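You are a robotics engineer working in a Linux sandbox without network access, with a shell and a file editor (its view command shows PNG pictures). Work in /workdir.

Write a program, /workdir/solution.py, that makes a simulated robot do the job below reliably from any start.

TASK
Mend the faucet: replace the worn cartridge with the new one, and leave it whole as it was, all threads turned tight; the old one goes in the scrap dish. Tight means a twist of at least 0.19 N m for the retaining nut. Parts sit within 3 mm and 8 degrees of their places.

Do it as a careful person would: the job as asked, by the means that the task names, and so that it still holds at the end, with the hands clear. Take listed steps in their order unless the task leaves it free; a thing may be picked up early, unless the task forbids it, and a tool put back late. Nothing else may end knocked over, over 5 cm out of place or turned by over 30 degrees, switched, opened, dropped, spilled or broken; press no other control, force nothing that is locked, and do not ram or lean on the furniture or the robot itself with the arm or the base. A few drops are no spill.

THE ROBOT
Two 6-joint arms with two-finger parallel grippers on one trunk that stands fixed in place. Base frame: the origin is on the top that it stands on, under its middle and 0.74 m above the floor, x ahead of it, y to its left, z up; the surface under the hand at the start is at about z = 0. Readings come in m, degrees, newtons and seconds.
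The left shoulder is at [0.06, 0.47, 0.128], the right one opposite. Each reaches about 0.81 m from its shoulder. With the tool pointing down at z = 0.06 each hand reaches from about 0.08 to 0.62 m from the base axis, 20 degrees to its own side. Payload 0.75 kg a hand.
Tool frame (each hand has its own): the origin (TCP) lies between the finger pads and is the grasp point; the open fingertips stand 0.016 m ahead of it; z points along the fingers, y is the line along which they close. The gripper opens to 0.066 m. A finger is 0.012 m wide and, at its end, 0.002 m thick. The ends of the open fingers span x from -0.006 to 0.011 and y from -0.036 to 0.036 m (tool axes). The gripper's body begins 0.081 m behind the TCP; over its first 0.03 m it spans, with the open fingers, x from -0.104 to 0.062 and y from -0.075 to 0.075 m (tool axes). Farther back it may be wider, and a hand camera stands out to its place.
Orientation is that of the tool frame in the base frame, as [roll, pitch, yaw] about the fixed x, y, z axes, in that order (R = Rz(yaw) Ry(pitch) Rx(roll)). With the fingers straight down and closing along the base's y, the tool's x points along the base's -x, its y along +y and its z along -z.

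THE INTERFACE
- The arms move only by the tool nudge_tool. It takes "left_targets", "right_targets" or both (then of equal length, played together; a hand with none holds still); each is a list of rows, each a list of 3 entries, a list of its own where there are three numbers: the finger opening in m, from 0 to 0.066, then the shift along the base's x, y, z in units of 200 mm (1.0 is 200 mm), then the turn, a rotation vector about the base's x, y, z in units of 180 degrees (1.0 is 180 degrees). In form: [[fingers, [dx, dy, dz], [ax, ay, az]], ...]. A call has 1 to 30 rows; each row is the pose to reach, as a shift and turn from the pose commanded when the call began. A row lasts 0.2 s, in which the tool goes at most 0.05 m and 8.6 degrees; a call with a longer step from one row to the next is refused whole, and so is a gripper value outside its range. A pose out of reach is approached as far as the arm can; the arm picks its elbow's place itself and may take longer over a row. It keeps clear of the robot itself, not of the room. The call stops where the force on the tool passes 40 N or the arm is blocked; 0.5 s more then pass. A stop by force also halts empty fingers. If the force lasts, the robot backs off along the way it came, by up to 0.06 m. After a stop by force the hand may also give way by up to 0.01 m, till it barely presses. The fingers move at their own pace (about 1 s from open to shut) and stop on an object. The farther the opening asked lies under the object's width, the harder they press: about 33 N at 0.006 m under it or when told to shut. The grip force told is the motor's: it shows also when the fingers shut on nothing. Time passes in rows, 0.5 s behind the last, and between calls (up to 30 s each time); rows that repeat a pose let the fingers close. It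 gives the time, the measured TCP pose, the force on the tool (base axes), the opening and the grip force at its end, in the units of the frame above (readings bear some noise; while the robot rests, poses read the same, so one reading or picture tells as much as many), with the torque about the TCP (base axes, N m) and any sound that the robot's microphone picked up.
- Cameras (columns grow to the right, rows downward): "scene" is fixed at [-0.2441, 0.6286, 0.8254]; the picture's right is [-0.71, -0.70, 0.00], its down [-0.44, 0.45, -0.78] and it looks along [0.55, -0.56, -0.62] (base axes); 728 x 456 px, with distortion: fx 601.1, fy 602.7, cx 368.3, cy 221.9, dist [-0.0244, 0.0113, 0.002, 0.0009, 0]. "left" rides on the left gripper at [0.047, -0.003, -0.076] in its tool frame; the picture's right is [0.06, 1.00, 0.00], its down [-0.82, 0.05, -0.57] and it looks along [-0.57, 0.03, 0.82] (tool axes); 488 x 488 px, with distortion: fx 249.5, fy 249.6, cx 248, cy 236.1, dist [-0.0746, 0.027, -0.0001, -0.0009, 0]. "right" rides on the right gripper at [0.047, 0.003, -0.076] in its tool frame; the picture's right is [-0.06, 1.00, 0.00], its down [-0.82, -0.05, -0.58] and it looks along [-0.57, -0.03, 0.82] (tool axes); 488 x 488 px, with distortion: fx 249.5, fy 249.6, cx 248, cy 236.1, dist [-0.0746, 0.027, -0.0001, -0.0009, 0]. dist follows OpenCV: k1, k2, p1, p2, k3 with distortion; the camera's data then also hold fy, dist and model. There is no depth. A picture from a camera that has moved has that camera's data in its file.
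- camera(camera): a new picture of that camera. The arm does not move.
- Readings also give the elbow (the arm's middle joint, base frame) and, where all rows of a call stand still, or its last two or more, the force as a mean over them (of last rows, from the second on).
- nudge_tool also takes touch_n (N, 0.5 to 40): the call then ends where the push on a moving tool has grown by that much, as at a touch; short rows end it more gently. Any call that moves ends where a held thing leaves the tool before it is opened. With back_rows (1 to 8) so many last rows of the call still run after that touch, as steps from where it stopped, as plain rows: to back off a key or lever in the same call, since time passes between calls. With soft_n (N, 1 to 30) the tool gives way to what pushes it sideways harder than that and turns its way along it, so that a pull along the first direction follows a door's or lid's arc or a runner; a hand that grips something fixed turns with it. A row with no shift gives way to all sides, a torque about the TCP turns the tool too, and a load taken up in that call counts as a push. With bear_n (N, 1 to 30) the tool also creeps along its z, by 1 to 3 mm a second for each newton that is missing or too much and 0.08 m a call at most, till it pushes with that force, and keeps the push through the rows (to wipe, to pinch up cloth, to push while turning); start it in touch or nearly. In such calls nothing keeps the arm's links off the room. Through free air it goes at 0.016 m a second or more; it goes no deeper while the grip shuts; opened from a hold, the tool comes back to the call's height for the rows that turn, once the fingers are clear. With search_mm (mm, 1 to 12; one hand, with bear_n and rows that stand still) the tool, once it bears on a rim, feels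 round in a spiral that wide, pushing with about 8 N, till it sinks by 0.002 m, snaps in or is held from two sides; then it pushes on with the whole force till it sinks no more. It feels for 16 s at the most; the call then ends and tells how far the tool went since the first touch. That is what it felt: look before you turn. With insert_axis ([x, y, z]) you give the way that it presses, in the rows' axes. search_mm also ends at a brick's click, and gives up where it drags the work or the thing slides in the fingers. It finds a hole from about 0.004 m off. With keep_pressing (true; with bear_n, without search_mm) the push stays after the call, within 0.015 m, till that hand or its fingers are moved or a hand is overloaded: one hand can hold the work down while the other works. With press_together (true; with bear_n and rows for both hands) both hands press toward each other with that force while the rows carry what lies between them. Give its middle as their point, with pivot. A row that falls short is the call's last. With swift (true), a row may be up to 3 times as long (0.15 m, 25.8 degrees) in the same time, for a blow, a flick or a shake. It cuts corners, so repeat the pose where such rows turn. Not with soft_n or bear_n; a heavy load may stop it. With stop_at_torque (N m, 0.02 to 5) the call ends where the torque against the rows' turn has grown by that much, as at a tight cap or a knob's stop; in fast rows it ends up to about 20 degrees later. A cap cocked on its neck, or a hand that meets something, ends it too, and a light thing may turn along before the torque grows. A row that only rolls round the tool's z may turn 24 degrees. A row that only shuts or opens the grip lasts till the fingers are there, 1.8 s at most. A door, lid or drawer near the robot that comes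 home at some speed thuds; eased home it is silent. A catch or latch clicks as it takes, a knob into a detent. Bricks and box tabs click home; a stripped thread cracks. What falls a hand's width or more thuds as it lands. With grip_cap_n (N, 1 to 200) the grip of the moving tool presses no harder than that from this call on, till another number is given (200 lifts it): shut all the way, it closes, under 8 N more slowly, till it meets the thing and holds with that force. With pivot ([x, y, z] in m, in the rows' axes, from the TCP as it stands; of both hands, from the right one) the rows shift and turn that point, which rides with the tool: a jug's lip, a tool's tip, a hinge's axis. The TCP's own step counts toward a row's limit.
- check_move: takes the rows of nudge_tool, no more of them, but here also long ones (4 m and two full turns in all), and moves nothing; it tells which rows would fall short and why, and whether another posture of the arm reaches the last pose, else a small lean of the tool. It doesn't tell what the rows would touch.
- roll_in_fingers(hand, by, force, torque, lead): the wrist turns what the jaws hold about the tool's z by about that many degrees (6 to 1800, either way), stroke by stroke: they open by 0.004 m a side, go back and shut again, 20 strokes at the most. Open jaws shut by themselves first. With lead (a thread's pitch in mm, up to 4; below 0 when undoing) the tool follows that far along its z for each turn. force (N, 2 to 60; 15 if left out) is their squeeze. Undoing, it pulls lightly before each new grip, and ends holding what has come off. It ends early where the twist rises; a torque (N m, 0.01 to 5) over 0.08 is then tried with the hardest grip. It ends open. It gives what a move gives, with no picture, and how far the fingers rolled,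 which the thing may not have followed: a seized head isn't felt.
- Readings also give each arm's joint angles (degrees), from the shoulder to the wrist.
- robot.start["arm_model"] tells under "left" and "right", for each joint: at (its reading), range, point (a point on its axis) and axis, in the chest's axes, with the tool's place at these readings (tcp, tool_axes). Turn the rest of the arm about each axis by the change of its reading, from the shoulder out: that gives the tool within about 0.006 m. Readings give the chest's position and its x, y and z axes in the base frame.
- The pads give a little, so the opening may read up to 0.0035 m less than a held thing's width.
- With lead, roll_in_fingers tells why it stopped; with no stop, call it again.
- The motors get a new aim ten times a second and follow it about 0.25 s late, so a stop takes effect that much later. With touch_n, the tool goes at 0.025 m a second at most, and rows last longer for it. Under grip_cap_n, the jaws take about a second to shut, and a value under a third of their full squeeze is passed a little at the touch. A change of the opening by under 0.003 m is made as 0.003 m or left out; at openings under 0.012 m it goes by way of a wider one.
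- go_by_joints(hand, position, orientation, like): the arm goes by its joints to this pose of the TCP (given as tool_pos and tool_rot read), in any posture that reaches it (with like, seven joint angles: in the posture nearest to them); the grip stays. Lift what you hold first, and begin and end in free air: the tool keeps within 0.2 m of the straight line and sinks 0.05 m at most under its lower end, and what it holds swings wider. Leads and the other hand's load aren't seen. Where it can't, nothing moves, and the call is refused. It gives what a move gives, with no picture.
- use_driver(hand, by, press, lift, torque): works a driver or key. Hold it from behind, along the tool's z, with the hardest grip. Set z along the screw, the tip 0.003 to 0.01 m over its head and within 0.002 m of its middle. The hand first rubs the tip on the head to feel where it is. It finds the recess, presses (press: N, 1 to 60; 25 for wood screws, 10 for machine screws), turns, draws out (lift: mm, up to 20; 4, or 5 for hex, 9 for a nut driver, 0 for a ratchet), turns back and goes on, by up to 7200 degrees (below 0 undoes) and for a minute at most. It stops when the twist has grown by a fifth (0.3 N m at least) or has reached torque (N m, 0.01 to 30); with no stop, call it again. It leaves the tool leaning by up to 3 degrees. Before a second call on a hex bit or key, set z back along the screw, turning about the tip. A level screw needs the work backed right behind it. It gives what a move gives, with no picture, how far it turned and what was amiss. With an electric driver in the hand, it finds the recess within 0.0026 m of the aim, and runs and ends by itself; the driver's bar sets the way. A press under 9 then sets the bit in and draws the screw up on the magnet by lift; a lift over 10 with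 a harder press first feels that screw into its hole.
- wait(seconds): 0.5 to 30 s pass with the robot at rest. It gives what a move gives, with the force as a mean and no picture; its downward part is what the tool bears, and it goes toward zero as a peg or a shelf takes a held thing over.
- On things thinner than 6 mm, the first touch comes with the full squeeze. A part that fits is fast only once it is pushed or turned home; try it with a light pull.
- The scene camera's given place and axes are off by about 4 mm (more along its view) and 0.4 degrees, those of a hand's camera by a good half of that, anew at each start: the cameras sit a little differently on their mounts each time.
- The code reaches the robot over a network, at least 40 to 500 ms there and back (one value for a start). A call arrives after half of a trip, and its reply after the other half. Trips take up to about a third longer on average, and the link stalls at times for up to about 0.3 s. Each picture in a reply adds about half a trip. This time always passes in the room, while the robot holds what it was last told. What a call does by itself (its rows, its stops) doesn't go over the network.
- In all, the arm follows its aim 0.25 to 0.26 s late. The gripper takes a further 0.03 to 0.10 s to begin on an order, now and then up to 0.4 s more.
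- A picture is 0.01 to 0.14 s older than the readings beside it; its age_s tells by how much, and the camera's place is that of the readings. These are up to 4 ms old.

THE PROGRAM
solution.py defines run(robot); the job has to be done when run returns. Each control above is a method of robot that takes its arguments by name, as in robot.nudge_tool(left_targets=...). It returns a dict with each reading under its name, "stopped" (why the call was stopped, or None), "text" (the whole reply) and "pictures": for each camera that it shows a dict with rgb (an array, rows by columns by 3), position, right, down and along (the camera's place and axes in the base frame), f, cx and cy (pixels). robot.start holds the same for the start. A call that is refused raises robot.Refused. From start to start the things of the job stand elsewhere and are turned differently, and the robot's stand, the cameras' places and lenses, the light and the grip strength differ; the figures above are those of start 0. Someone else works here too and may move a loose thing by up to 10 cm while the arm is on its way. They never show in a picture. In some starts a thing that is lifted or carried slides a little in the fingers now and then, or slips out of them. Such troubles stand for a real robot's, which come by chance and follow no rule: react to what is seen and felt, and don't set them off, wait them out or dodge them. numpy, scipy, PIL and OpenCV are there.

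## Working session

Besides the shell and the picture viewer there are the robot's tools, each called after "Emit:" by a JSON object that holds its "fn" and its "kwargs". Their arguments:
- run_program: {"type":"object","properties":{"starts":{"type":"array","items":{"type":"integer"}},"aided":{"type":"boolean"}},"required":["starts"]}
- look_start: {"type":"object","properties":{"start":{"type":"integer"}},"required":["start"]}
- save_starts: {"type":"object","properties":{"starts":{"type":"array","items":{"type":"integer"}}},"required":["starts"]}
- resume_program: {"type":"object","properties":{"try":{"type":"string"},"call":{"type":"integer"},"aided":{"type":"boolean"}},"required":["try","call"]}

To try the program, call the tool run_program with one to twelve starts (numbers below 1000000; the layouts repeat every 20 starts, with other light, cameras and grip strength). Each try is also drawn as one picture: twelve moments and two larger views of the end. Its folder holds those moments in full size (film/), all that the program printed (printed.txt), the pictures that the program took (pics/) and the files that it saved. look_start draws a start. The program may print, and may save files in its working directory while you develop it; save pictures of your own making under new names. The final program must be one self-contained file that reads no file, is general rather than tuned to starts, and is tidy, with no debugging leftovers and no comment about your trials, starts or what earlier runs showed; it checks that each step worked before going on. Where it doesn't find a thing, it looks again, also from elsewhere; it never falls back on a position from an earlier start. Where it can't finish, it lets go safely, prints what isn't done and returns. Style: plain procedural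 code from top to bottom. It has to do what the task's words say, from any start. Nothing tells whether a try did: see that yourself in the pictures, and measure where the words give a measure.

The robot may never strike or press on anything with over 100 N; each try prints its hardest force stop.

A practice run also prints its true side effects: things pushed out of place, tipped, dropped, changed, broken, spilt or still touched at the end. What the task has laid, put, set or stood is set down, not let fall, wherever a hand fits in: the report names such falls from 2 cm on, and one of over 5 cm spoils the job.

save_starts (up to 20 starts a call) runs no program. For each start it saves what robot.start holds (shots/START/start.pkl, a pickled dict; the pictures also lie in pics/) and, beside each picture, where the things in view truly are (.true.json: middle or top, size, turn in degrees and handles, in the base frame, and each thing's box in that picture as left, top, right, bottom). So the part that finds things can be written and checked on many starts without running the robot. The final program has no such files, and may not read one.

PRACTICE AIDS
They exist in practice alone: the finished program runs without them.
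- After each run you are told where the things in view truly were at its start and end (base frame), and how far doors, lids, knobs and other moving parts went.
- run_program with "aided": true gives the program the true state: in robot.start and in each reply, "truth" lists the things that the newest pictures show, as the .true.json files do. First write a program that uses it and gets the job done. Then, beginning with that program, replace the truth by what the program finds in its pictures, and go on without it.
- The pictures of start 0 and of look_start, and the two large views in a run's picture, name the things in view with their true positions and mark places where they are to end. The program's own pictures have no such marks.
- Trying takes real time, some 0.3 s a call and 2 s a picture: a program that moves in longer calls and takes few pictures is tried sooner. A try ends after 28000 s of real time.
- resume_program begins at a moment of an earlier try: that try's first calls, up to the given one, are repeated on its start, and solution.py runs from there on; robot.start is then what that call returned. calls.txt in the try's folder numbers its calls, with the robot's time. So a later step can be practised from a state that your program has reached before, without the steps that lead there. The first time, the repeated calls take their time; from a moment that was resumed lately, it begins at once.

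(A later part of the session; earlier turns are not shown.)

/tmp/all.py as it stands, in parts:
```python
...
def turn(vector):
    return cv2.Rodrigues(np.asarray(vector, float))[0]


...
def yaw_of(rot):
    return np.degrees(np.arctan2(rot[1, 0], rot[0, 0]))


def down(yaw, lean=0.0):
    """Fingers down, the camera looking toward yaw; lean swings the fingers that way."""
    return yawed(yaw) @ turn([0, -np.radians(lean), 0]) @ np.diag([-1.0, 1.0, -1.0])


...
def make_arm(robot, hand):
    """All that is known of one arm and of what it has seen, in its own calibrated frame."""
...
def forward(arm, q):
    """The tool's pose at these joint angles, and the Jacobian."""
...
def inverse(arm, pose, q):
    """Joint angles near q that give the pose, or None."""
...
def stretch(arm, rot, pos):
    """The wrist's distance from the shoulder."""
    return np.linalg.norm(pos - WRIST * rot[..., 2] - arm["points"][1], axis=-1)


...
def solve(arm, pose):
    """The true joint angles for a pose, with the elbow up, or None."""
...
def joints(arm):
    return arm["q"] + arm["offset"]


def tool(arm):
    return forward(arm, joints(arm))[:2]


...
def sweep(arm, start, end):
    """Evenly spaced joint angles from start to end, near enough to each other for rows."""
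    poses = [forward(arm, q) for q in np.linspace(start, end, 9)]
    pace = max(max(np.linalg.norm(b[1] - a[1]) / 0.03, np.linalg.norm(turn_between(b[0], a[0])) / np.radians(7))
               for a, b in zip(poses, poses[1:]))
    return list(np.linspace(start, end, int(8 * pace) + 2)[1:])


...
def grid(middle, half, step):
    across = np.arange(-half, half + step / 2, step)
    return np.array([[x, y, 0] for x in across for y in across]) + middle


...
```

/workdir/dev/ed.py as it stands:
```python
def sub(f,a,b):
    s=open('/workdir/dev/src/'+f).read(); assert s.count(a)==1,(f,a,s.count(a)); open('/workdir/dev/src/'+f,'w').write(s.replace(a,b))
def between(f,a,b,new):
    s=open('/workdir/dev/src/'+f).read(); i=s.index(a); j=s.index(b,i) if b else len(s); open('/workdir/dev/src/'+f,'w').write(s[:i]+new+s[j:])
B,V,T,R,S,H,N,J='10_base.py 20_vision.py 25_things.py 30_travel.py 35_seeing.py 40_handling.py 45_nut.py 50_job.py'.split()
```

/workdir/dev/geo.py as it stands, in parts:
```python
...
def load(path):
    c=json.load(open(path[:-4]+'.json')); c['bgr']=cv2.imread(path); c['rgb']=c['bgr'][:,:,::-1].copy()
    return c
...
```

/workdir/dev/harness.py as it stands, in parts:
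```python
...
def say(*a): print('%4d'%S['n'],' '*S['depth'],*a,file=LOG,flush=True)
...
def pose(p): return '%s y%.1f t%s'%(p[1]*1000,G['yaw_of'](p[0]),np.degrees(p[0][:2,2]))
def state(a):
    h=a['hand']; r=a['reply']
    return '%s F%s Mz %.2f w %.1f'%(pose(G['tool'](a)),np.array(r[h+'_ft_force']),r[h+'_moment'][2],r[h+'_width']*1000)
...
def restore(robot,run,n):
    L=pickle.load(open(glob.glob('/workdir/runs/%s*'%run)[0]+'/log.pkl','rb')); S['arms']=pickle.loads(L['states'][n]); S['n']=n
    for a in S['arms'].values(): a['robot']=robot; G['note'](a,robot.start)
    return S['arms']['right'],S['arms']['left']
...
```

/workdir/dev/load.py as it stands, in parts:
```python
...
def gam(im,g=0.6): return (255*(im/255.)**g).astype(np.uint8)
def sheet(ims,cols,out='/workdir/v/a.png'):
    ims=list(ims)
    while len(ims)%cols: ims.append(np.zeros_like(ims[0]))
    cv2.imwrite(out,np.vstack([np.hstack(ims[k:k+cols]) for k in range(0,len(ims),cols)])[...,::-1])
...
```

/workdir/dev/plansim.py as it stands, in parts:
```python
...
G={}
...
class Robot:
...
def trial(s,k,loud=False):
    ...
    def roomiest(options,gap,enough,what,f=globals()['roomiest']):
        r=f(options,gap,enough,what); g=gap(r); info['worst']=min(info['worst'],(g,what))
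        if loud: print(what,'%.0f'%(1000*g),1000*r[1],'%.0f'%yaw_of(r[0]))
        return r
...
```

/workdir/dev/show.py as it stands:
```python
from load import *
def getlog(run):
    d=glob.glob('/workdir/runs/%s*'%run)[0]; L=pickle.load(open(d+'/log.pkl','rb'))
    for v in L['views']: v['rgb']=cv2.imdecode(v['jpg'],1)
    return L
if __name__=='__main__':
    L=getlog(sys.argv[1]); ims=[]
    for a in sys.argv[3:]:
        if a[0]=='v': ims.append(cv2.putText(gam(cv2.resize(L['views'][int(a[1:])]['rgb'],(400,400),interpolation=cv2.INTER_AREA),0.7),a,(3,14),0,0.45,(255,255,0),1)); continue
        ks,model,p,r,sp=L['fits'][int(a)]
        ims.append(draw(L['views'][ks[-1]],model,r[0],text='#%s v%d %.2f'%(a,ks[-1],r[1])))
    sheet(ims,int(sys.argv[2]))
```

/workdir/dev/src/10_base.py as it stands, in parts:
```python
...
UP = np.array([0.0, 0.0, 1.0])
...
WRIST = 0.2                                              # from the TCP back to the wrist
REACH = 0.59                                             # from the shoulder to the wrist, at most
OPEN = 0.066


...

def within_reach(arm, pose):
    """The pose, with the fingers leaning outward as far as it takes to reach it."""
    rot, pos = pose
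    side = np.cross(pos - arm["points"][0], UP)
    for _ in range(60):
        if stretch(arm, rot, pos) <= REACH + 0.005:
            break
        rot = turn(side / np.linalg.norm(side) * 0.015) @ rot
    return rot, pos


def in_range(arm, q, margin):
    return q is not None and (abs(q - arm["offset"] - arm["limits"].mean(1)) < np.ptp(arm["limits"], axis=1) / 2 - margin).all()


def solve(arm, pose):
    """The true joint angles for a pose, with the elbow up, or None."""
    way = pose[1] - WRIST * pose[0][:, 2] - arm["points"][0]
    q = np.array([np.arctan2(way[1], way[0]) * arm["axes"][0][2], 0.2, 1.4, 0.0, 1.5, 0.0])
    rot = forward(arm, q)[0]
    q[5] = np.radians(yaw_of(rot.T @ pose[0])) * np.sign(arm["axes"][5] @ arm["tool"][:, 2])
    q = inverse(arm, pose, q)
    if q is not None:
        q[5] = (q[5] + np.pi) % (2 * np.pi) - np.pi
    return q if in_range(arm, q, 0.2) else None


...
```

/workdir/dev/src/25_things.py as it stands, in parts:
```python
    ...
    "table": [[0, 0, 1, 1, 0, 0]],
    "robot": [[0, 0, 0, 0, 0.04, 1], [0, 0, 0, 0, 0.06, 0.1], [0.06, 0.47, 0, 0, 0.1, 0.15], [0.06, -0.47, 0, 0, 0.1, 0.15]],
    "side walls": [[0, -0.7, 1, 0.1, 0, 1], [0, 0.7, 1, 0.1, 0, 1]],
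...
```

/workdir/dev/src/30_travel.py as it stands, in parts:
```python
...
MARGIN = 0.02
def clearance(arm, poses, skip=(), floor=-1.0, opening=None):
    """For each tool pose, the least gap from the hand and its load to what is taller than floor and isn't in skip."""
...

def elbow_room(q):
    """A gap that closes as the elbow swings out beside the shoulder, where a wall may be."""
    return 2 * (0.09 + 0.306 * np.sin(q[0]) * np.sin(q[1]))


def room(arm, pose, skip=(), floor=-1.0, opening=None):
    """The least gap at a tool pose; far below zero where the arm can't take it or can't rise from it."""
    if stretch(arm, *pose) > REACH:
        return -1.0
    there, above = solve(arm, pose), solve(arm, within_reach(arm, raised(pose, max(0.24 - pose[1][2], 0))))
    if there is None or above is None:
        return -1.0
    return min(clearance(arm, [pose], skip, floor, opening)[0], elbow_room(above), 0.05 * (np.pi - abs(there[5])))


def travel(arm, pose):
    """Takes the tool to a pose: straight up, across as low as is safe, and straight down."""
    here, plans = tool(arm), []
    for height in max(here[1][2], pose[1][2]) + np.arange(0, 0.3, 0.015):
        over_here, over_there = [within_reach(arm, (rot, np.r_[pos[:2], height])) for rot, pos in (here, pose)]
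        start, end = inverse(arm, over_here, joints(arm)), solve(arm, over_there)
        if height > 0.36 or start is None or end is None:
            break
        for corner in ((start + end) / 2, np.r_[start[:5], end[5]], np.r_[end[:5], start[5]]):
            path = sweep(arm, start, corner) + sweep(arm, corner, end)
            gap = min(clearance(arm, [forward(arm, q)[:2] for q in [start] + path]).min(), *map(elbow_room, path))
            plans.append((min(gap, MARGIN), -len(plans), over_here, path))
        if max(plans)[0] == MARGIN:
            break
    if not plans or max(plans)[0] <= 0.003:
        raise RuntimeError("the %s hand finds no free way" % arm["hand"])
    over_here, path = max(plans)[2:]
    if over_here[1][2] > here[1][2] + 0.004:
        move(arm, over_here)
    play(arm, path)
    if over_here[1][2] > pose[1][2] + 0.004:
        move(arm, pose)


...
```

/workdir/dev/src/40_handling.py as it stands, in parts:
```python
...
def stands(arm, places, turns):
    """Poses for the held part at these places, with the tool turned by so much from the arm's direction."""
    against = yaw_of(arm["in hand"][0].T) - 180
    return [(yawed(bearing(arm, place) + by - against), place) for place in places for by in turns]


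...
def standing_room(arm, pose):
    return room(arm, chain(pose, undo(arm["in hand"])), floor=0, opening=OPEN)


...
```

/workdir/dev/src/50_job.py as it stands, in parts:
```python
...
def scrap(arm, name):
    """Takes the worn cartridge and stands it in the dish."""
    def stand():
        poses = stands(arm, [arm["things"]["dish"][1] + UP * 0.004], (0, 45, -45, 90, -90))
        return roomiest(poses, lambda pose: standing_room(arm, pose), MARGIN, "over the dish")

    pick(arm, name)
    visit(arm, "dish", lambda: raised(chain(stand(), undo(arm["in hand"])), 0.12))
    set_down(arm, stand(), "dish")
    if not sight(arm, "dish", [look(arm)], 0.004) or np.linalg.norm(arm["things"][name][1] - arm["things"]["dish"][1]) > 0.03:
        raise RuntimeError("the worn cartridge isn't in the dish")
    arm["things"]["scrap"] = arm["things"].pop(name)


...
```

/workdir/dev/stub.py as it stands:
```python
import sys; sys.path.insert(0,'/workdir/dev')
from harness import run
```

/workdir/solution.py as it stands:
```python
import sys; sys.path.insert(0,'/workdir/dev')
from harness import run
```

```bash
cd /workdir/dev; python - <<'E'
from ed import *
sub(B,'''OPEN = 0.066
''','''ELBOW = 0.08                                             # how far the upper arm may lean toward a side wall
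OPEN = 0.066
''')
between(B,'def within_reach','def in_range','''def posture(arm, rot, pos):
    """Roughly, the shoulder's two angles and the elbow's angle at a tool pose."""
    way, length = pos - WRIST * rot[:, 2] - arm["points"][1], stretch(arm, rot, pos)
    bend = np.arccos(min(length / 0.606, 1))
    return np.arctan2(way[1], way[0]) * arm["axes"][0][2], np.arccos(way[2] / length) - bend - 0.18, 2 * bend + 0.19


def elbow_out(q):
    """How far the upper arm leans out beside the shoulder."""
    return -0.306 * np.sin(q[0]) * np.sin(q[1])


def within_reach(arm, pose):
    """The pose, with the fingers leaning outward if it is too far off and inward if it is too near."""
    rot, pos = pose
    side = np.cross(pos - arm["points"][0], UP)
    for _ in range(60):
        q = posture(arm, rot, pos)
        lean = int(stretch(arm, rot, pos) > REACH + 0.005) - int(q[1] < 0 and elbow_out(q) > ELBOW + 0.003)
        if not lean:
            break
        rot = turn(side / np.linalg.norm(side) * 0.015 * lean) @ rot
    return rot, pos


''')
sub(B,'''    way = pose[1] - WRIST * pose[0][:, 2] - arm["points"][0]
    q = np.array([np.arctan2(way[1], way[0]) * arm["axes"][0][2], 0.2, 1.4, 0.0, 1.5, 0.0])
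''','''    q = np.r_[posture(arm, *pose), 0.0, 0.0, 0.0]
    q[4] = np.pi - q[1] - q[2]
''')
between(R,'def elbow_room','def travel','''def room(arm, pose, skip=(), floor=-1.0, opening=None):
    """The least gap at a tool pose; far below zero where the arm can't take it."""
    if stretch(arm, *pose) > REACH or elbow_out(posture(arm, *pose)) > ELBOW:
        return -1.0
    gap = clearance(arm, [pose], skip, floor, opening)[0]
    q = solve(arm, pose) if gap > 0 else None
    return -1.0 if q is None else min(gap, 0.05 * (np.pi - abs(q[5])))


''')
sub(R,'''            gap = min(clearance(arm, [forward(arm, q)[:2] for q in [start] + path]).min(), *map(elbow_room, path))
''','''            gap = clearance(arm, [forward(arm, q)[:2] for q in [start] + path]).min()
            gap = min(gap, 3 * (ELBOW + 0.014 - max(map(elbow_out, path))))
''')
sub(J,'''        poses = stands(arm, [arm["things"]["dish"][1] + UP * 0.004], (0, 45, -45, 90, -90))
        return roomiest(poses, lambda pose: standing_room(arm, pose), MARGIN, "over the dish")
''','''        rot, pos = arm["things"]["dish"]
        places = pos + np.array(sorted(grid(UP * 0.004, 0.015, 0.015), key=np.linalg.norm)) @ rot.T
        return roomiest(stands(arm, places, (0, 45, -45, 90, -90)), lambda pose: standing_room(arm, pose), MARGIN, "over the dish")
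''')
sub(J,'''arm["things"]["dish"][1]) > 0.03:''','''arm["things"]["dish"][1]) > 0.035:''')
E
cat > t4.py <<'E'
from plansim import *
rb=Robot(); rb.start=pickle.load(open('/workdir/shots/15/start.pkl','rb'))
np.set_printoptions(precision=1)
for h,sg in (('right',-1),('left',1)):
    a=make_arm(rb,h)
    for p in [(0.2,0.3,0.08),(0.2,0.3,0.24),(0.2,0.05,0.2),(0.45,0.45,0.02),(0.15,0.3,0.3)]:
        po=down(-sg*30),np.array([p[0],sg*p[1],p[2]]); w=within_reach(a,po); q=solve(a,po); q2=solve(a,w)
        print(h,p,np.degrees(posture(a,*po)),np.degrees(q),'%.3f %.3f'%(elbow_out(q),elbow_out(q2)),np.degrees(w[0][:2,2]))
E
python t4.py; (python plansim.py 0 2 > /tmp/p0 &  python plansim.py 2 4 > /tmp/p1; wait); cat /tmp/p0 /tmp/p1
```

```text
right (0.2, 0.3, 0.08) [ 50.6 -18.7 138.5] [ 50.6 -18.4 138.8   0.   59.7  20.5] 0.075 0.075 [0. 0.]
right (0.2, 0.3, 0.24) [ 50.6 -26.  112.8] [ 50.6 -26.2 113.1   0.   93.1  20.5] 0.104 0.083 [-5.4 -6.6]
right (0.2, 0.05, 0.2) [71.6 17.2 72.8] [71.6 16.6 73.2  0.  90.3 41.5] -0.083 -0.083 [0. 0.]
right (0.45, 0.45, 0.02) [  3.   17.9 108. ] [  3.   17.6 108.3  -0.   54.1 -27.1] -0.005 -0.005 [0. 0.]
0 0  worst 29 over the dish 3s
1 0  worst 26 for the ring 3s
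2 0  worst 29 over the dish 3s
3 0  worst 29 over the dish 2s
4 0  worst 28 to take the nut 4s
5 0  worst 21 for the ring 4s
6 0  worst 29 over the dish 3s
7 0  worst 25 to take the cartridge 10s
8 0  worst 22 to take the nut 10s
9 0  worst 18 to hand the cartridge over 10s
10 0  worst 29 over the dish 4s
11 0  worst 22 for the ring 3s
12 0  worst 25 to take the ring 10s
13 0  worst 29 over the dish 10s
14 0  worst 29 over the dish 2s
15 0  worst 11 for the ring 11s
16 0  worst 25 to take the nut 3s
17 0  worst 27 to hand the cartridge over 9s
18 0  worst 21 to take the nut 10s
19 0  worst 29 over the dish 3s
15 1 Stopped, because there is no room to hand the cartridge over. Not done: put the cartridge  worst 17 for the ring 10s
15 3  worst 7 to take the ring 10sTraceback (most recent call last):
  File "/workdir/dev/t4.py", line 8, in <module>
    print(h,p,np.degrees(posture(a,*po)),np.degrees(q),'%.3f %.3f'%(elbow_out(q),elbow_out(q2)),np.degrees(w[0][:2,2]))
                                                                                 ~~~~~~~~~^^^^
  File "/workdir/dev/src/10_base.py", line 129, in elbow_out
    return -0.306 * np.sin(q[0]) * np.sin(q[1])
                           ~^^^
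TypeError: 'NoneType' object is not subscriptable
```

```bash
cd /workdir/dev; python plansim.py one 15 1;  python plansim.py one 15 0 | grep -i "hand the"; (python plansim.py 4 8 > /tmp/p0 &  python plansim.py 8 12 > /tmp/p1; wait); cat /tmp/p0 /tmp/p1
```

```text
to take the handle 99 [ 0.  0. 20.] -0
for the handle 36 [ 300. -360.    0.] 145
to take the shroud 99 [ 0.  0. 23.] -0
for the shroud 31 [ 280. -440.    0.] -112
to take the nut 99 [ 0.  0. 23.] -0
for the nut 20 [ 100. -260.    0.] -54
to take the ring 99 [ 0.  0. 18.] -0
for the ring 17 [ 380. -440.    0.] 125
to take the cartridge 99 [ 0.  0. 80.] -0
over the dish 29 [ 210. -296.    4.] -131
over the dish 29 [ 210. -296.    4.] -131
to take the cartridge 52 [-4.  0. 64.] 180
for the cartridge 52 [200. 220.   0.] -1
['Stopped, because there is no room to hand the cartridge over. Not done: put the cartridge on, put the ring on, put the nut on, put the shroud on, put the handle on.']
{'faucet': (array([ 175., -118.]), -86), 'dish': (array([ 210., -296.]), -127), 'cartridge': (array([191., 221.]), -89), 'card': (array([379., -28.]), -83)}
to hand the cartridge over 13 [ 260. -180.    0.] -48
15 8 Stopped, because the right hand finds no free way. Not done: take the faucet apart, put th | The right hand stays where it is, because the right hand finds no free way. worst 12 for the nut 2s
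11 9  worst 10 for the ring 3s
15 9  worst 5 for the ring 10s
18 9  worst 11 for the ring 10s
5 10  worst 8 to take the ring 10s
15 11  worst 10 for the ring 10s
```

```bash
cd /workdir/dev; cat > t4.py <<'E'
from plansim import *
f=G['travel']
def travel(arm,pose):
    try: f(arm,pose)
    except RuntimeError:
        here=tool(arm); print('from',1000*here[1],yaw_of(here[0]),np.degrees(joints(arm)),'to',1000*pose[1],yaw_of(pose[0]),np.degrees(solve(arm,pose)))
        for z in np.arange(max(here[1][2],pose[1][2]),0.36,0.03):
            a,b=[within_reach(arm,(r,np.r_[p[:2],z])) for r,p in (here,pose)]; qa,qb=inverse(arm,a,joints(arm)),solve(arm,b)
            print('%.3f'%z,qa is not None and np.degrees(qa),qb is not None and np.degrees(qb),1000*clearance(arm,[a,b]), qb is not None and 1000*max(map(elbow_out,sweep(arm,qa,qb))))
        raise
G['travel']=travel
print(trial(15,8,True)[0])
E
python t4.py
```

```text
to take the handle 37 [ 0.  0. 20.] -0
for the handle 41 [ 320. -360.    0.] -157
to take the shroud 37 [ 0.  0. 23.] -0
for the shroud 34 [ 320. -440.    0.] -113
to take the nut 37 [ 0.  0. 23.] -0
for the nut 12 [ 100. -240.    0.] -86
from [114. -99. 234.] -63.40536622497095 [ 82.   3.  85.   0.  92. -35.] to [ 100. -240.   53.] -39.83743177258643 [ 80. -12. 139.   0.  53. -60.]
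0.234 [ 82.   3.  85.   0.  92. -35.] [ 80. -16. 107.   0. 101. -60.] [ 2. 88.] 82.55469600887221
0.264 [ 82.   3.  79.   0.  98. -35.] [ 80. -16. 101.   0. 106. -60.] [ 2. 90.] 84.19156023753816
0.294 [ 82.   5.  72.   0. 104. -35.] [ 80. -16.  95.   0. 111. -60.] [ 2. 91.] 82.85361049370118
0.324 [ 82.   7.  63.   0. 110. -35.] False [ 2. 95.] False
0.354 [ 82.  10.  52.   0. 118. -35.] False [  2. 101.] False
for the nut 12 [ 100. -240.    0.] -86
from [114. -99. 264.] -63.405366224668334 [ 82.   3.  79.   0.  98. -35.] to [ 100. -240.   53.] -39.83743177258643 [ 80. -12. 139.   0.  53. -60.]
0.264 [ 82.   3.  79.   0.  98. -35.] [ 80. -16. 101.   0. 106. -60.] [ 2. 90.] 84.19156106045558
0.294 [ 82.   5.  72.   0. 104. -35.] [ 80. -16.  95.   0. 111. -60.] [ 2. 91.] 82.85361225129395
0.324 [ 82.   7.  63.   0. 110. -35.] False [ 2. 95.] False
0.354 [ 82.  10.  52.   0. 118. -35.] False [  2. 101.] False
['Stopped, because the right hand finds no free way. Not done: take the faucet apart, put the worn cartridge in the dish, put the cartridge on, put the ring on, put the nut on, put the shroud on, put the handle on.', 'The right hand stays where it is, because the right hand finds no free way.']
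```

```bash
cd /workdir/dev; python - <<'E'
from ed import *
sub(T,'"robot": [[0, 0, 0, 0, 0.04, 1]','"robot": [[0, 0, 0, 0, 0.03, 1]')
sub(R,'''    if not plans or max(plans)[0] <= 0.003:''','''    if not plans or max(plans)[0] <= min(0.003, clearance(arm, [here], floor=0.5)[0] - 0.003):''')
E
python plansim.py one 15 8 | tail -2; cp stub.py ../solution.py
```

```text
['The faucet is mended.']
{'faucet': (array([115., -99.]), -110), 'dish': (array([ 186., -323.]), -99), 'cartridge': (array([174., 188.]), -119), 'card': (array([382., -32.]), -88)}
```

Emit:
{"fn": "run_program", "kwargs": {"starts": [115,116,117,119], "aided": true}}

```text
start 115: the program ran to its end; ended at 648 s after 367 calls; force stops 0; side effects: none; picture: runs/032_start115/film.png
truly, at the start (base frame, m): faucet body middle [0.145, -0.081, 0.065], turned -96.0 degrees; new cartridge middle [0.172, 0.2, 0.042], turned -95.0 degrees; chrome shroud middle [0.14, -0.131, 0.143], turned -96.0 degrees; faucet handle middle [0.143, -0.102, 0.189], turned -96.0 degrees; worn cartridge middle [0.14, -0.131, 0.147], turned -96.0 degrees; scrap dish top [0.199, -0.302, 0.004], turned -109.0 degrees; scrap dish middle [0.199, -0.302, 0.014], turned -109.0 degrees; faucet leaflet middle [0.396, -0.037, 0.133], turned -87.0 degrees
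truly, at the end (base frame, m): faucet body middle [0.145, -0.083, 0.065], turned -96.0 degrees; new cartridge middle [0.14, -0.133, 0.147], turned -96.0 degrees; pressure ring middle [0.14, -0.133, 0.149], turned -89.0 degrees; chrome shroud middle [0.3, -0.434, 0.017], turned -112.0 degrees; retaining nut middle [0.098, -0.277, 0.017], turned -7.0 degrees; faucet handle middle [0.339, -0.371, 0.019], turned 144.0 degrees; worn cartridge middle [0.199, -0.304, 0.046], turned -130.0 degrees; scrap dish top [0.199, -0.302, 0.004], turned -109.0 degrees; scrap dish middle [0.199, -0.302, 0.014], turned -109.0 degrees; faucet leaflet middle [0.396, -0.037, 0.133], turned -87.0 degrees
Mishap: the cartridge doesn't go onto its seat.
Mishap: there is no room to take the nut.
Mishap: there is no room to take the nut.
Mishap: there is no room to take the nut.
Mishap: the right hand finds no free way.
Mishap: there is no room to take the nut.
Mishap: there is no room to take the nut.
Stopped, because six tries with the nut have failed. Not done: put the nut on, put the shroud on, put the handle on.
calls 367 real 841 s

start 116: the program ran to its end; ended at 1000 s after 494 calls; force stops 0; side effects: none; picture: runs/032_start116/film.png
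truly, at the start (base frame, m): faucet body middle [0.225, -0.055, 0.065], turned -138.0 degrees; new cartridge middle [0.274, 0.232, 0.042], turned -84.0 degrees; chrome shroud middle [0.187, -0.088, 0.143], turned -138.0 degrees; faucet handle middle [0.209, -0.069, 0.189], turned -138.0 degrees; worn cartridge middle [0.187, -0.088, 0.147], turned -138.0 degrees; scrap dish top [0.298, -0.336, 0.004], turned -80.0 degrees; scrap dish middle [0.298, -0.336, 0.014], turned -80.0 degrees
truly, at the end (base frame, m): faucet body middle [0.233, -0.057, 0.065], turned -135.0 degrees; new cartridge middle [0.197, -0.092, 0.147], turned -134.0 degrees; pressure ring middle [0.197, -0.092, 0.149], turned -122.0 degrees; chrome shroud middle [0.197, -0.092, 0.143], turned -135.0 degrees; retaining nut middle [0.198, -0.092, 0.14], turned 53.0 degrees; faucet handle middle [0.218, -0.071, 0.189], turned -135.0 degrees; worn cartridge middle [0.298, -0.337, 0.046], turned -151.0 degrees; scrap dish top [0.298, -0.336, 0.004], turned -80.0 degrees; scrap dish middle [0.298, -0.336, 0.014], turned -80.0 degrees
Mishap: the nut slipped in the fingers.
Mishap: the right arm was stopped (stopped in row 14 (right hand): the held thing left the tool; the commanded pose is now the measured one).
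The faucet is mended.
calls 494 real 1309 s

start 117: the program ran to its end; ended at 782 s after 459 calls; force stops 0; side effects: none; picture: runs/032_start117/film.png
truly, at the start (base frame, m): faucet body middle [0.21, 0.063, 0.065], turned -83.0 degrees; new cartridge middle [0.236, 0.241, 0.042], turned -111.0 degrees; chrome shroud middle [0.216, 0.013, 0.143], turned -83.0 degrees; faucet handle middle [0.213, 0.042, 0.189], turned -83.0 degrees; worn cartridge middle [0.216, 0.013, 0.147], turned -83.0 degrees; scrap dish top [0.269, -0.34, 0.004], turned -71.0 degrees; faucet leaflet middle [0.487, -0.018, 0.133], turned -88.0 degrees; scrap dish middle [0.269, -0.34, 0.014], turned -71.0 degrees
truly, at the end (base frame, m): faucet body middle [0.21, 0.063, 0.065], turned -83.0 degrees; new cartridge middle [0.216, 0.013, 0.147], turned -83.0 degrees; chrome shroud middle [0.216, 0.012, 0.143], turned -82.0 degrees; retaining nut middle [0.216, 0.013, 0.14], turned -60.0 degrees; faucet handle middle [0.213, 0.042, 0.189], turned -84.0 degrees; worn cartridge middle [0.272, -0.34, 0.046], turned -148.0 degrees; scrap dish top [0.27, -0.34, 0.004], turned -71.0 degrees; scrap dish middle [0.27, -0.34, 0.014], turned -71.0 degrees
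The faucet is mended.
calls 459 real 1058 s

start 119: the program ran to its end; ended at 859 s after 505 calls; force stops 0; side effects: none; picture: runs/032_start119/film.png
truly, at the start (base frame, m): faucet body middle [0.253, -0.096, 0.065], turned -79.0 degrees; new cartridge middle [0.236, 0.227, 0.042], turned -114.0 degrees; chrome shroud middle [0.263, -0.145, 0.143], turned -79.0 degrees; faucet handle middle [0.257, -0.117, 0.189], turned -79.0 degrees; worn cartridge middle [0.263, -0.145, 0.147], turned -79.0 degrees; scrap dish top [0.297, -0.342, 0.004], turned -88.0 degrees; scrap dish middle [0.297, -0.342, 0.014], turned -88.0 degrees
truly, at the end (base frame, m): faucet body middle [0.252, -0.108, 0.065], turned -77.0 degrees; new cartridge middle [0.264, -0.156, 0.147], turned -76.0 degrees; chrome shroud middle [0.264, -0.157, 0.143], turned -76.0 degrees; retaining nut middle [0.264, -0.156, 0.14], turned -128.0 degrees; faucet handle middle [0.257, -0.128, 0.189], turned -77.0 degrees; worn cartridge middle [0.298, -0.345, 0.046], turned -151.0 degrees; scrap dish top [0.298, -0.342, 0.004], turned -88.0 degrees; scrap dish middle [0.298, -0.342, 0.014], turned -88.0 degrees
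Mishap: the nut slipped in the fingers.
Mishap: the right arm was stopped (stopped in row 15 (right hand): the held thing left the tool; the commanded pose is now the measured one).
The faucet is mended.
calls 505 real 1148 s
```

```bash
cd /workdir; for s in 116 119; do echo == $s; grep -n -B14 -A22 "!! Mishap" runs/032_start$s/log.txt | cut -c1-210 | cut -d- -f2- | grep -v "fit#"; done
```

```text
== 116
 112     fingers(0.066) -> 0.066 [192.5 -91.2 148. ] y-74.9 t[-0.   0.2] F[1.9 4.8 1.3] Mz 0.08 w 66.0
 118     settle([192.6 -90.8 149.5] y95.6 t[0. 0.]) ->  [192.6 -91.6 149.6] y95.5 t[-0.1 -0.2] F[ 0.4 -0.6 -1.2] Mz 0.09 w 66.0
 119     fingers(0) -> 0.05 [192.4 -90.7 149.7] y95.4 t[-0.1  0.1] F[ 0.2  1.3 -0.1] Mz 0.11 w 50.0
 120         T retaining nut [0.188, -0.087, 0.144] -82.0 0 [0.127, 0.161]
 120     roll(-0.6109) -> True [193.3 -91.3 150. ] y-75.3 t[-0.1  0.2] F[-0.8  1.   1.2] Mz -0.15 w 49.9
 121         T retaining nut [0.188, -0.088, 0.152] -82.0 1 [0.135, 0.169]
 122         T retaining nut [0.187, -0.088, 0.144] -82.0 0 [0.128, 0.161]
 123    fingers(0) -> 0.0498 [192.8 -91.5 150.2] y-75.4 t[-0.1  0.2] F[1.5 4.9 8.1] Mz -0.03 w 49.8
 125        T faucet body [0.22, -0.061, 0.065] -138.0 0 [0.0, 0.129]
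 125        T pressure ring [0.183, -0.094, 0.149] -139.0 0 [0.145, 0.153]
 125        H retaining nut below TCP 62.8 tilt 0 z 0.128 w 0.0 
 125        T worn cartridge [0.183, -0.094, 0.147] -139.0 0 [0.105, 0.189]
 125        STOP stopped in row 11 (right hand): the held thing left the tool; the commanded pose is now the measured one
101: 125  !! Mishap: the nut slipped in the fingers.
 125  recover(nut) right
 125   free_hand() right
 127    fingers(0.066) -> 0.066 [192.9 -90.  209.2] y-75.9 t[-0.   0.8] F[-0.3  0.2 -3.3] Mz -0.01 w 66.0
 128   on_faucet(nut) right
 128    search(faucet) right
 129     travel([192.8 -91.  260. ] y-69.3 t[0. 0.]) ->  [193.1 -89.5 263.4] y-69.8 t[0.  0.7] F[-3.  -8.9 -5.9] Mz -0.13 w 66.0
 131     travel([192.8 -91.  260. ] y-139.3 t[0. 0.]) ->  [194.1 -90.2 265.7] y-139.1 t[ 1.1 -0.6] F[-0.9 -6.7 -3.2] Mz 0.10 w 66.0
 134     travel([192.8 -91.  260. ] y150.7 t[0. 0.]) ->  [192.9 -92.  261.1] y150.5 t[ 0.1 -1.1] F[2.2 6.6 4.5] Mz 0.12 w 66.0
 135       scan#20 v[21, 22, 23] 47 0.95 [188.  -96.   -1.9] y-138.9 t[0. 0.] 1.6s
 137    travel([188.  -96.  225.1] y-138.9 t[0. 0.]) ->  [188.3 -96.2 223.7] y-139.2 t[0.3 0.5] F[2.2 8.4 2.9] Mz -0.06 w 66.0
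 138      SIGHT faucet ['nut'] 1 True 1.19
 138  take_off(nut) right
 138   pick(nut) right
 139    travel([188.4 -95.5 225.1] y-139.1 t[0. 0.]) ->  [188.  -96.  225.1] y-139.2 t[0.1 0.3] F[-2.6 -7.6 -4.8] Mz -0.09 w 66.0
 140      SIGHT faucet ['nut'] 1 True 1.17
 143      SIGHT faucet ['nut'] 2 True 0.95
 145    settle([187.9 -96.2 150.1] y-139.2 t[0. 0.]) ->  [188.6 -96.3 150.2] y-139.6 t[ 0.3 -0. ] F[ 0.9  0.5 -0.5] Mz 0.13 w 66.0
 145    unscrew() right
 147     fingers(0.066) -> 0.066 [188.6 -96.2 150.2] y-139.7 t[0.4 0.1] F[1.3 2.3 0.6] Mz 0.10 w 66.0
 151     settle([187.9 -96.2 150.1] y96.2 t[0. 0.]) ->  [187.9 -96.6 150.2] y96.0 t[-0.5 -0.4] F[0.7 5.3 0.8] Mz -0.07 w 66.0
 152     fingers(0) -> 0.0504 [187.9 -97.4 149.8] y96.0 t[-0.5 -0.6] F[0.8 5.7 2.4] Mz -0.04 w 50.4
 153         T faucet body [0.233, -0.056, 0.065] -135.0 0 [0.0, 0.129]
 153         T pressure ring [0.197, -0.091, 0.149] -136.0 0 [0.145, 0.153]
 153         T retaining nut [0.198, -0.092, 0.144] -126.0 0 [0.127, 0.161]
 153         T worn cartridge [0.197, -0.091, 0.147] -136.0 0 [0.105, 0.189]
 153         STOP stopped in row 14 (right hand): the held thing left the tool; the commanded pose is now the measured one
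134: 153  !! Mishap: the right arm was stopped (stopped in row 14 (right hand): the held thing left the tool; the commanded pose is now the measured one).
 153  recover(nut) right
 153   free_hand() right
 155        T retaining nut [0.198, -0.092, 0.144] -123.0 0 [0.127, 0.161]
 155    fingers(0.066) -> 0.066 [165.1 -93.  151. ] y-162.0 t[-0.5  2. ] F[-0.2  2.1 -0.6] Mz -0.13 w 66.0
 156   on_faucet(nut) right
 156    search(faucet) right
 158     travel([187.9 -96.2 260. ] y-68.9 t[0. 0.]) ->  [191.7 -95.  257.9] y-69.3 t[-1.3 -0.1] F[-3.  -5.2 -2.3] Mz -0.12 w 66.0
 160     travel([187.9 -96.2 260. ] y-138.9 t[0. 0.]) ->  [189.4 -94.2 257.6] y-138.5 t[0.4 0.4] F[4.3 9.  4.1] Mz 0.12 w 66.0
 162     travel([187.9 -96.2 260. ] y151.1 t[0. 0.]) ->  [190.7 -97.6 258.8] y150.8 t[ 1.5 -0.4] F[2.8 7.  1.6] Mz 0.17 w 66.0
 163       scan#27 v[27, 28, 29] 47 1.02 [202.3 -94.3  -1.9] y-135.7 t[0. 0.] 1.6s
 165    travel([202.3 -94.3 225.1] y-135.7 t[0. 0.]) ->  [200.8 -94.4 222.8] y-135.7 t[-0.6  0.1] F[4.7 9.7 2.7] Mz 0.11 w 66.0
 166      SIGHT faucet ['nut'] 1 True 1.24
 166  take_off(nut) right
 166   pick(nut) right
 167    travel([203.2 -93.3 225.1] y-136.1 t[0. 0.]) ->  [202.1 -93.2 225.2] y-135.8 t[-0.2  0.4] F[-3.3 -8.7 -3.9] Mz 0.12 w 66.0
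 168      SIGHT faucet ['nut'] 1 True 1.28
== 119
 102     fingers(0.066) -> 0.066 [ 256.4 -141.3  148. ] y-86.8 t[-0.3  0.6] F[4.4 7.1 1.9] Mz 0.11 w 66.0
 104     settle([ 256.5 -141.4  148.2] y83.7 t[0. 0.]) ->  [ 256.5 -141.7  147.8] y83.5 t[-0.1  0.1] F[-3.7 -5.8 -1.6] Mz 0.09 w 66.0
 105     fingers(0) -> 0.0503 [ 256.7 -141.6  147.4] y83.2 t[-0.2 -0. ] F[-3.2 -3.3  0.4] Mz 0.06 w 50.3
 106         T retaining nut [0.262, -0.145, 0.144] -26.0 0 [0.127, 0.161]
 106     roll(-0.6109) -> True [ 256.2 -140.6  147.8] y-86.2 t[-0.2  0.3] F[ 0.   0.6 -0.2] Mz -0.09 w 50.2
 107         T retaining nut [0.262, -0.146, 0.152] -25.0 0 [0.135, 0.169]
 108         T retaining nut [0.263, -0.145, 0.144] -27.0 0 [0.128, 0.161]
 109    fingers(0) -> 0.05 [ 256.4 -141.1  147.9] y-86.6 t[-0.2  0.3] F[3.5 3.4 7.8] Mz 0.07 w 50.0
 111        T faucet body [0.252, -0.106, 0.065] -79.0 0 [0.0, 0.129]
 111        T pressure ring [0.262, -0.156, 0.149] -76.0 0 [0.145, 0.153]
 111        H retaining nut below TCP 64.6 tilt 0 z 0.128 w 0.0 
 111        T worn cartridge [0.261, -0.155, 0.147] -78.0 0 [0.105, 0.189]
 111        STOP stopped in row 11 (right hand): the held thing left the tool; the commanded pose is now the measured one
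101: 111  !! Mishap: the nut slipped in the fingers.
 111  recover(nut) right
 111   free_hand() right
 113    fingers(0.066) -> 0.066 [ 256.3 -141.9  211. ] y-86.9 t[-0.2  0.9] F[ 1.6  2.  -2.3] Mz 0.01 w 66.0
 114   on_faucet(nut) right
 114    search(faucet) right
 115     travel([ 256.5 -141.1  260. ] y-80.9 t[0. 0.]) ->  [ 256.  -140.6  263.6] y-80.9 t[0.2 0.5] F[-4.  -9.4 -5.9] Mz -0.10 w 66.0
 117     travel([ 256.5 -141.1  260. ] y-150.9 t[0. 0.]) ->  [ 259.3 -142.5  265.1] y-151.1 t[ 0.5 -1.2] F[-4.8 -9.7 -6.5] Mz 0.08 w 66.0
 120     travel([ 256.5 -141.1  260. ] y139.1 t[0. 0.]) ->  [ 256.6 -140.7  261.3] y139.1 t[-0.3 -1. ] F[4.7 9.7 4.8] Mz 0.03 w 66.0
 121       scan#20 v[21, 22, 23] 47 1.20 [ 254.8 -151.5   -0.9] y-78.2 t[0. 0.] 1.4s
 123    travel([ 254.8 -151.5  226.1] y-78.2 t[0. 0.]) ->  [ 253.7 -151.6  227.7] y-77.9 t[0.4 1.4] F[0.4 1.7 4.1] Mz 0.04 w 66.0
 124      SIGHT faucet ['nut'] 1 True 1.10
 124  take_off(nut) right
 124   pick(nut) right
 125    travel([ 254.2 -152.   226.1] y-78.1 t[0. 0.]) ->  [ 253.8 -152.4  225.5] y-78.0 t[-0.1  0.4] F[-4.7 -8.5 -5.4] Mz 0.09 w 66.0
 126      SIGHT faucet ['nut'] 1 True 1.12
 129      SIGHT faucet ['nut'] 2 True 1.00
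 132    settle([ 254.1 -151.8  149.2] y-78.1 t[0. 0.]) ->  [ 254.7 -152.   148.4] y-78.2 t[0.1 0.1] F[ 0.7  2.3 -0.3] Mz -0.07 w 66.0
 132    unscrew() right
 134     fingers(0.066) -> 0.066 [ 254.5 -152.   148.4] y-78.2 t[-0.  0.] F[ 1.4  2.4 -0.3] Mz -0.09 w 66.0
 141     settle([ 254.1 -151.8  149.2] y83.5 t[0. 0.]) ->  [ 256.1 -152.   149. ] y83.3 t[ 0. -0.] F[ 0.2 -0.5 -0.2] Mz -0.07 w 66.0
 142     fingers(0) -> 0.0505 [ 255.2 -152.2  149.2] y83.5 t[ 0.1 -0.2] F[-0.6 -2.3  1.3] Mz 0.05 w 50.5
 143         T faucet body [0.259, -0.106, 0.07] -77.0 6 [-0.001, 0.141]
 143         T pressure ring [0.28, -0.153, 0.154] -74.0 6 [0.148, 0.16]
 143         T retaining nut [0.278, -0.153, 0.149] -58.0 6 [0.129, 0.169]
 143         T worn cartridge [0.279, -0.153, 0.152] -76.0 6 [0.108, 0.196]
 143         STOP stopped in row 15 (right hand): the held thing left the tool; the commanded pose is now the measured one
134: 143  !! Mishap: the right arm was stopped (stopped in row 15 (right hand): the held thing left the tool; the commanded pose is now the measured one).
 143  recover(nut) right
 143   free_hand() right
 144        T faucet body [0.258, -0.107, 0.069] -77.0 5 [-0.001, 0.14]
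 144        T pressure ring [0.278, -0.153, 0.153] -74.0 5 [0.148, 0.159]
 144        T retaining nut [0.276, -0.154, 0.149] -66.0 5 [0.129, 0.168]
 144        T worn cartridge [0.277, -0.153, 0.152] -76.0 5 [0.108, 0.195]
 145        T faucet body [0.252, -0.108, 0.065] -77.0 0 [0.0, 0.129]
 145        T pressure ring [0.264, -0.155, 0.149] -74.0 2 [0.145, 0.154]
 145        T retaining nut [0.264, -0.156, 0.145] 36.0 5 [0.126, 0.165]
 145        T worn cartridge [0.264, -0.156, 0.147] -76.0 2 [0.105, 0.19]
 145    fingers(0.066) -> 0.066 [ 239.5 -142.3  154.4] y-176.5 t[2.4 1.9] F[-1.2 -0.6  1.7] Mz -0.13 w 66.0
 146        T pressure ring [0.264, -0.156, 0.149] -74.0 0 [0.145, 0.153]
 146        T retaining nut [0.264, -0.157, 0.144] 61.0 0 [0.128, 0.161]
 146        T worn cartridge [0.264, -0.156, 0.147] -76.0 0 [0.105, 0.189]
 146   on_faucet(nut) right
 146    search(faucet) right
 148     travel([ 254.1 -151.8  260. ] y-81.4 t[0. 0.]) ->  [ 259.6 -149.6  259.5] y-82.3 t[-2.   1.3] F[-5.7 -7.3 -5.5] Mz -0.09 w 65.9
 150     travel([ 254.1 -151.8  260. ] y-151.4 t[0. 0.]) ->  [ 256.8 -150.2  259.3] y-151.4 t[1.1 1.2] F[4.3 4.7 1.9] Mz 0.11 w 65.9
 152     travel([ 254.1 -151.8  260. ] y138.6 t[0. 0.]) ->  [ 255.7 -150.7  259.5] y138.6 t[ 1.6 -1.2] F[-4.2 -9.3 -6.1] Mz 0.08 w 65.9
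 153       scan#27 v[27, 28, 29] 47 1.13 [ 257.2 -152.7   -0.9] y-76.4 t[0. 0.] 1.7s
 155    travel([ 257.2 -152.7  226.1] y-76.4 t[0. 0.]) ->  [ 257.6 -151.6  225.6] y-76.2 t[-1.2  0.9] F[1.2 1.9 4.4] Mz 0.10 w 65.9
```

```bash
cd /workdir; sed -n 104,114p runs/032_start119/calls.txt | cut -c1-400; grep -h "^ *1[01][0-9] " runs/032_start119/log.txt | cut -c1-200 | head -30; cat > solution.py <<'E'
import sys; sys.path.insert(0,'/workdir/dev')
import harness as H, numpy as np
G=H.G
def job(robot):
    right,left=H.restore(robot,'032_start119',110)
    print(right['held'],right['stack'])
    start=G['tool'](right)
    for k in range(1,9):
        try: G['move'](right,G['raised'](start,0.008*k),step=0.004)
        except RuntimeError as e: H.say(e); break
        H.say(H.state(right)); G['look'](right)
    G['look'](right)
def run(robot): H.run(robot,job)
E
```

```text
104 204.4 s nudge_tool
105 205.8 s nudge_tool
106 212.7 s nudge_tool
107 214.2 s nudge_tool
108 215.4 s nudge_tool
109 216.7 s nudge_tool
110 216.9 s camera
111 220.2 s nudge_tool
112 221.1 s nudge_tool
113 223.2 s nudge_tool
114 225.1 s nudge_tool
 100         T retaining nut [0.263, -0.145, 0.144] 144.0 0 [0.127, 0.16]
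 100     roll(-0.6109) -> True [ 256.4 -141.8  148.3] y-86.7 t[-0.4  0.4] F[2.9 4.4 3.5] Mz -0.12 w 50.0
 102     fingers(0.066) -> 0.066 [ 256.4 -141.3  148. ] y-86.8 t[-0.3  0.6] F[4.4 7.1 1.9] Mz 0.11 w 66.0
 104     settle([ 256.5 -141.4  148.2] y83.7 t[0. 0.]) ->  [ 256.5 -141.7  147.8] y83.5 t[-0.1  0.1] F[-3.7 -5.8 -1.6] Mz 0.09 w 66.0
 105     fingers(0) -> 0.0503 [ 256.7 -141.6  147.4] y83.2 t[-0.2 -0. ] F[-3.2 -3.3  0.4] Mz 0.06 w 50.3
 106         T retaining nut [0.262, -0.145, 0.144] -26.0 0 [0.127, 0.161]
 106     roll(-0.6109) -> True [ 256.2 -140.6  147.8] y-86.2 t[-0.2  0.3] F[ 0.   0.6 -0.2] Mz -0.09 w 50.2
 107         T retaining nut [0.262, -0.146, 0.152] -25.0 0 [0.135, 0.169]
 108         T retaining nut [0.263, -0.145, 0.144] -27.0 0 [0.128, 0.161]
 109    fingers(0) -> 0.05 [ 256.4 -141.1  147.9] y-86.6 t[-0.2  0.3] F[3.5 3.4 7.8] Mz 0.07 w 50.0
 110      fit#19 v[20] 80 0.93 [ 255.1 -140.2  125.4] y-78.1 t[0. 0.] d [-1.4  0.8 -0.5] -0.0
 111        T faucet body [0.252, -0.106, 0.065] -79.0 0 [0.0, 0.129]
 111        T pressure ring [0.262, -0.156, 0.149] -76.0 0 [0.145, 0.153]
 111        H retaining nut below TCP 64.6 tilt 0 z 0.128 w 0.0 
 111        T worn cartridge [0.261, -0.155, 0.147] -78.0 0 [0.105, 0.189]
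 111        STOP stopped in row 11 (right hand): the held thing left the tool; the commanded pose is now the measured one
 111  !! Mishap: the nut slipped in the fingers.
 111  recover(nut) right
 111   free_hand() right
 113    fingers(0.066) -> 0.066 [ 256.3 -141.9  211. ] y-86.9 t[-0.2  0.9] F[ 1.6  2.  -2.3] Mz 0.01 w 66.0
 114   on_faucet(nut) right
 114    search(faucet) right
 115     travel([ 256.5 -141.1  260. ] y-80.9 t[0. 0.]) ->  [ 256.  -140.6  263.6] y-80.9 t[0.2 0.5] F[-4.  -9.4 -5.9] Mz -0.10 w 66.0
 117     travel([ 256.5 -141.1  260. ] y-150.9 t[0. 0.]) ->  [ 259.3 -142.5  265.1] y-151.1 t[ 0.5 -1.2] F[-4.8 -9.7 -6.5] Mz 0.08 w 66.0
```

Emit:
{"fn": "resume_program", "kwargs": {"try": "032_start119", "call": 110, "aided": true}}

```text
start 119: the program ran to its end; ended at 229 s after 17 calls; force stops 0; side effects: mixer nut is still touched; picture: runs/033_start119/film.png
truly, at the start (base frame, m): faucet body middle [0.253, -0.096, 0.065], turned -79.0 degrees; new cartridge middle [0.236, 0.227, 0.042], turned -114.0 degrees; chrome shroud middle [0.263, -0.145, 0.143], turned -79.0 degrees; faucet handle middle [0.257, -0.117, 0.189], turned -79.0 degrees; worn cartridge middle [0.263, -0.145, 0.147], turned -79.0 degrees; scrap dish top [0.297, -0.342, 0.004], turned -88.0 degrees; scrap dish middle [0.297, -0.342, 0.014], turned -88.0 degrees
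truly, at the end (base frame, m): faucet body middle [0.252, -0.097, 0.065], turned -79.0 degrees; new cartridge middle [0.236, 0.227, 0.042], turned -114.0 degrees; pressure ring middle [0.261, -0.146, 0.149], turned -79.0 degrees; chrome shroud middle [0.144, -0.263, 0.017], turned -171.0 degrees; retaining nut middle [0.263, -0.145, 0.206], turned -28.0 degrees; faucet handle middle [0.111, -0.132, 0.019], turned -97.0 degrees; worn cartridge middle [0.262, -0.146, 0.147], turned -79.0 degrees; scrap dish top [0.297, -0.342, 0.004], turned -88.0 degrees; scrap dish middle [0.297, -0.342, 0.014], turned -88.0 degrees; faucet leaflet middle [0.513, 0.004, 0.133], turned -89.0 degrees
nut {'cartridge': 0.105, 'ring': 0.145}
calls 127 real 20 s
```

```bash
cd /workdir; cut -c1-200 runs/033_start119/log.txt | head -30;  cat > solution.py <<'E'
import sys; sys.path.insert(0,'/workdir/dev')
import harness as H, numpy as np
G=H.G
def job(robot):
    right,left=H.restore(robot,'032_start119',110)
    start=G['tool'](right); H.say(H.state(right), np.degrees(right['aim']-right['q']), np.degrees(G['sag'](right,right['q'])))
    try: G['move'](right,G['raised'](start,0.03),step=0.006)
    except RuntimeError as e: H.say(e)
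    H.say(H.state(right)); G['look'](right)
def run(robot): H.run(robot,job)
E
```

```text
 111      H retaining nut below TCP 4.5 tilt 0 z 0.131 w 49.8 
 111  [ 255.7 -142.7  152.5] y-86.5 t[-0.6 -0.2] F[-0.1  0.3 -6.6] Mz 0.00 w 49.8
 113  [ 255.5 -141.8  162.7] y-87.0 t[-0.5  0.3] F[-0.7 -0.2 -6.8] Mz -0.07 w 49.8
 115  [ 255.3 -141.4  171.9] y-86.5 t[-0.5  0.3] F[-0.1 -0.5 -6.7] Mz -0.06 w 49.8
 117  [ 256.1 -141.2  178.9] y-86.5 t[-0.4  0.3] F[-1.  0. -7.] Mz 0.07 w 49.8
 119  [ 256.  -141.2  188.1] y-86.6 t[-0.3  0.4] F[ 0.4 -0.7 -7.5] Mz 0.10 w 49.8
 121  [ 257.4 -142.   195.5] y-86.5 t[0.  0.1] F[-0.3 -1.4 -6.7] Mz -0.01 w 49.8
 123  [ 256.  -142.   204.5] y-86.5 t[-0.3  0.2] F[-1.5 -0.3 -7.2] Mz 0.06 w 49.8
 125  [ 256.4 -141.6  210.2] y-86.6 t[-0.2  0.3] F[-1.1 -1.4 -6.2] Mz 0.06 w 49.8
 127  END
 127    F faucet body [0.252, -0.097, 0.065] -79.0 0 [0.0, 0.129]
 127    F new cartridge [0.236, 0.227, 0.042] -114.0 0 [0.0, 0.084]
 127    F pressure ring [0.261, -0.146, 0.149] -79.0 0 [0.145, 0.153]
 127    F chrome shroud [0.144, -0.263, 0.017] -171.0 0 [0.0, 0.034]
 127    F retaining nut [0.263, -0.145, 0.206] -28.0 0 [0.189, 0.223]
 127    F faucet handle [0.111, -0.132, 0.019] -97.0 0 [0.0, 0.039]
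 127    F worn cartridge [0.262, -0.146, 0.147] -79.0 0 [0.105, 0.189]
 127    F scrap dish [0.297, -0.342, 0.014] -88.0 0 [0.0, 0.028]
 127    F faucet leaflet [0.513, 0.004, 0.133] -89.0 0 [0.0, 0.265]
```

Emit:
{"fn": "resume_program", "kwargs": {"try": "032_start119", "call": 110, "aided": true}}

```text
start 119: the program ran to its end; ended at 219 s after 2 calls; force stops 0; side effects: mixer nut is still touched; picture: runs/034_start119/film.png
truly, at the start (base frame, m): faucet body middle [0.253, -0.096, 0.065], turned -79.0 degrees; new cartridge middle [0.236, 0.227, 0.042], turned -114.0 degrees; chrome shroud middle [0.263, -0.145, 0.143], turned -79.0 degrees; faucet handle middle [0.257, -0.117, 0.189], turned -79.0 degrees; worn cartridge middle [0.263, -0.145, 0.147], turned -79.0 degrees; scrap dish top [0.297, -0.342, 0.004], turned -88.0 degrees; scrap dish middle [0.297, -0.342, 0.014], turned -88.0 degrees
truly, at the end (base frame, m): faucet body middle [0.251, -0.098, 0.065], turned -80.0 degrees; new cartridge middle [0.236, 0.227, 0.042], turned -114.0 degrees; pressure ring middle [0.259, -0.148, 0.149], turned -80.0 degrees; chrome shroud middle [0.144, -0.263, 0.017], turned -171.0 degrees; retaining nut middle [0.26, -0.147, 0.144], turned -31.0 degrees; faucet handle middle [0.111, -0.132, 0.019], turned -97.0 degrees; worn cartridge middle [0.259, -0.148, 0.147], turned -80.0 degrees; scrap dish top [0.297, -0.342, 0.004], turned -88.0 degrees; scrap dish middle [0.297, -0.342, 0.014], turned -88.0 degrees; faucet leaflet middle [0.513, 0.004, 0.133], turned -89.0 degrees
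calls 112 real 7 s
```

```bash
cd /workdir; cut -c1-200 runs/034_start119/log.txt | head -8; cd dev; python - <<'E'
from show import *
L=getlog('032_start119'); M=getlog('034_start119'); N=getlog('033_start119')
vs=[L['views'][20],N['views'][0],N['views'][1],N['views'][2],N['views'][3],M['views'][0]]
sheet([gam(cv2.resize(v['rgb'][110:400,100:390],(500,500),interpolation=cv2.INTER_CUBIC),0.7) for v in vs],3)
E
```

```text
 110  [ 256.4 -141.1  147.9] y-86.6 t[-0.2  0.3] F[1.9 2.8 7.6] Mz 0.03 w 50.0 [ 0.1 -0.4 -0.1  0.1 -0.1  0. ] [ 0.  -0.9 -0.4  0.1  0.   0.2]
 111      T faucet body [0.251, -0.098, 0.065] -80.0 0 [0.0, 0.129]
 111      T pressure ring [0.259, -0.148, 0.149] -80.0 0 [0.145, 0.153]
 111      H retaining nut below TCP 19.3 tilt 0 z 0.128 w 50.0 
 111      T worn cartridge [0.259, -0.148, 0.147] -80.0 0 [0.105, 0.189]
 111  [ 253.9 -144.8  163.3] y-86.6 t[-1.3 -1.7] F[ -2.3  -4.5 -22.9] Mz 0.12 w 50.0
 112  END
 112    F faucet body [0.251, -0.098, 0.065] -80.0 0 [0.0, 0.129]
```

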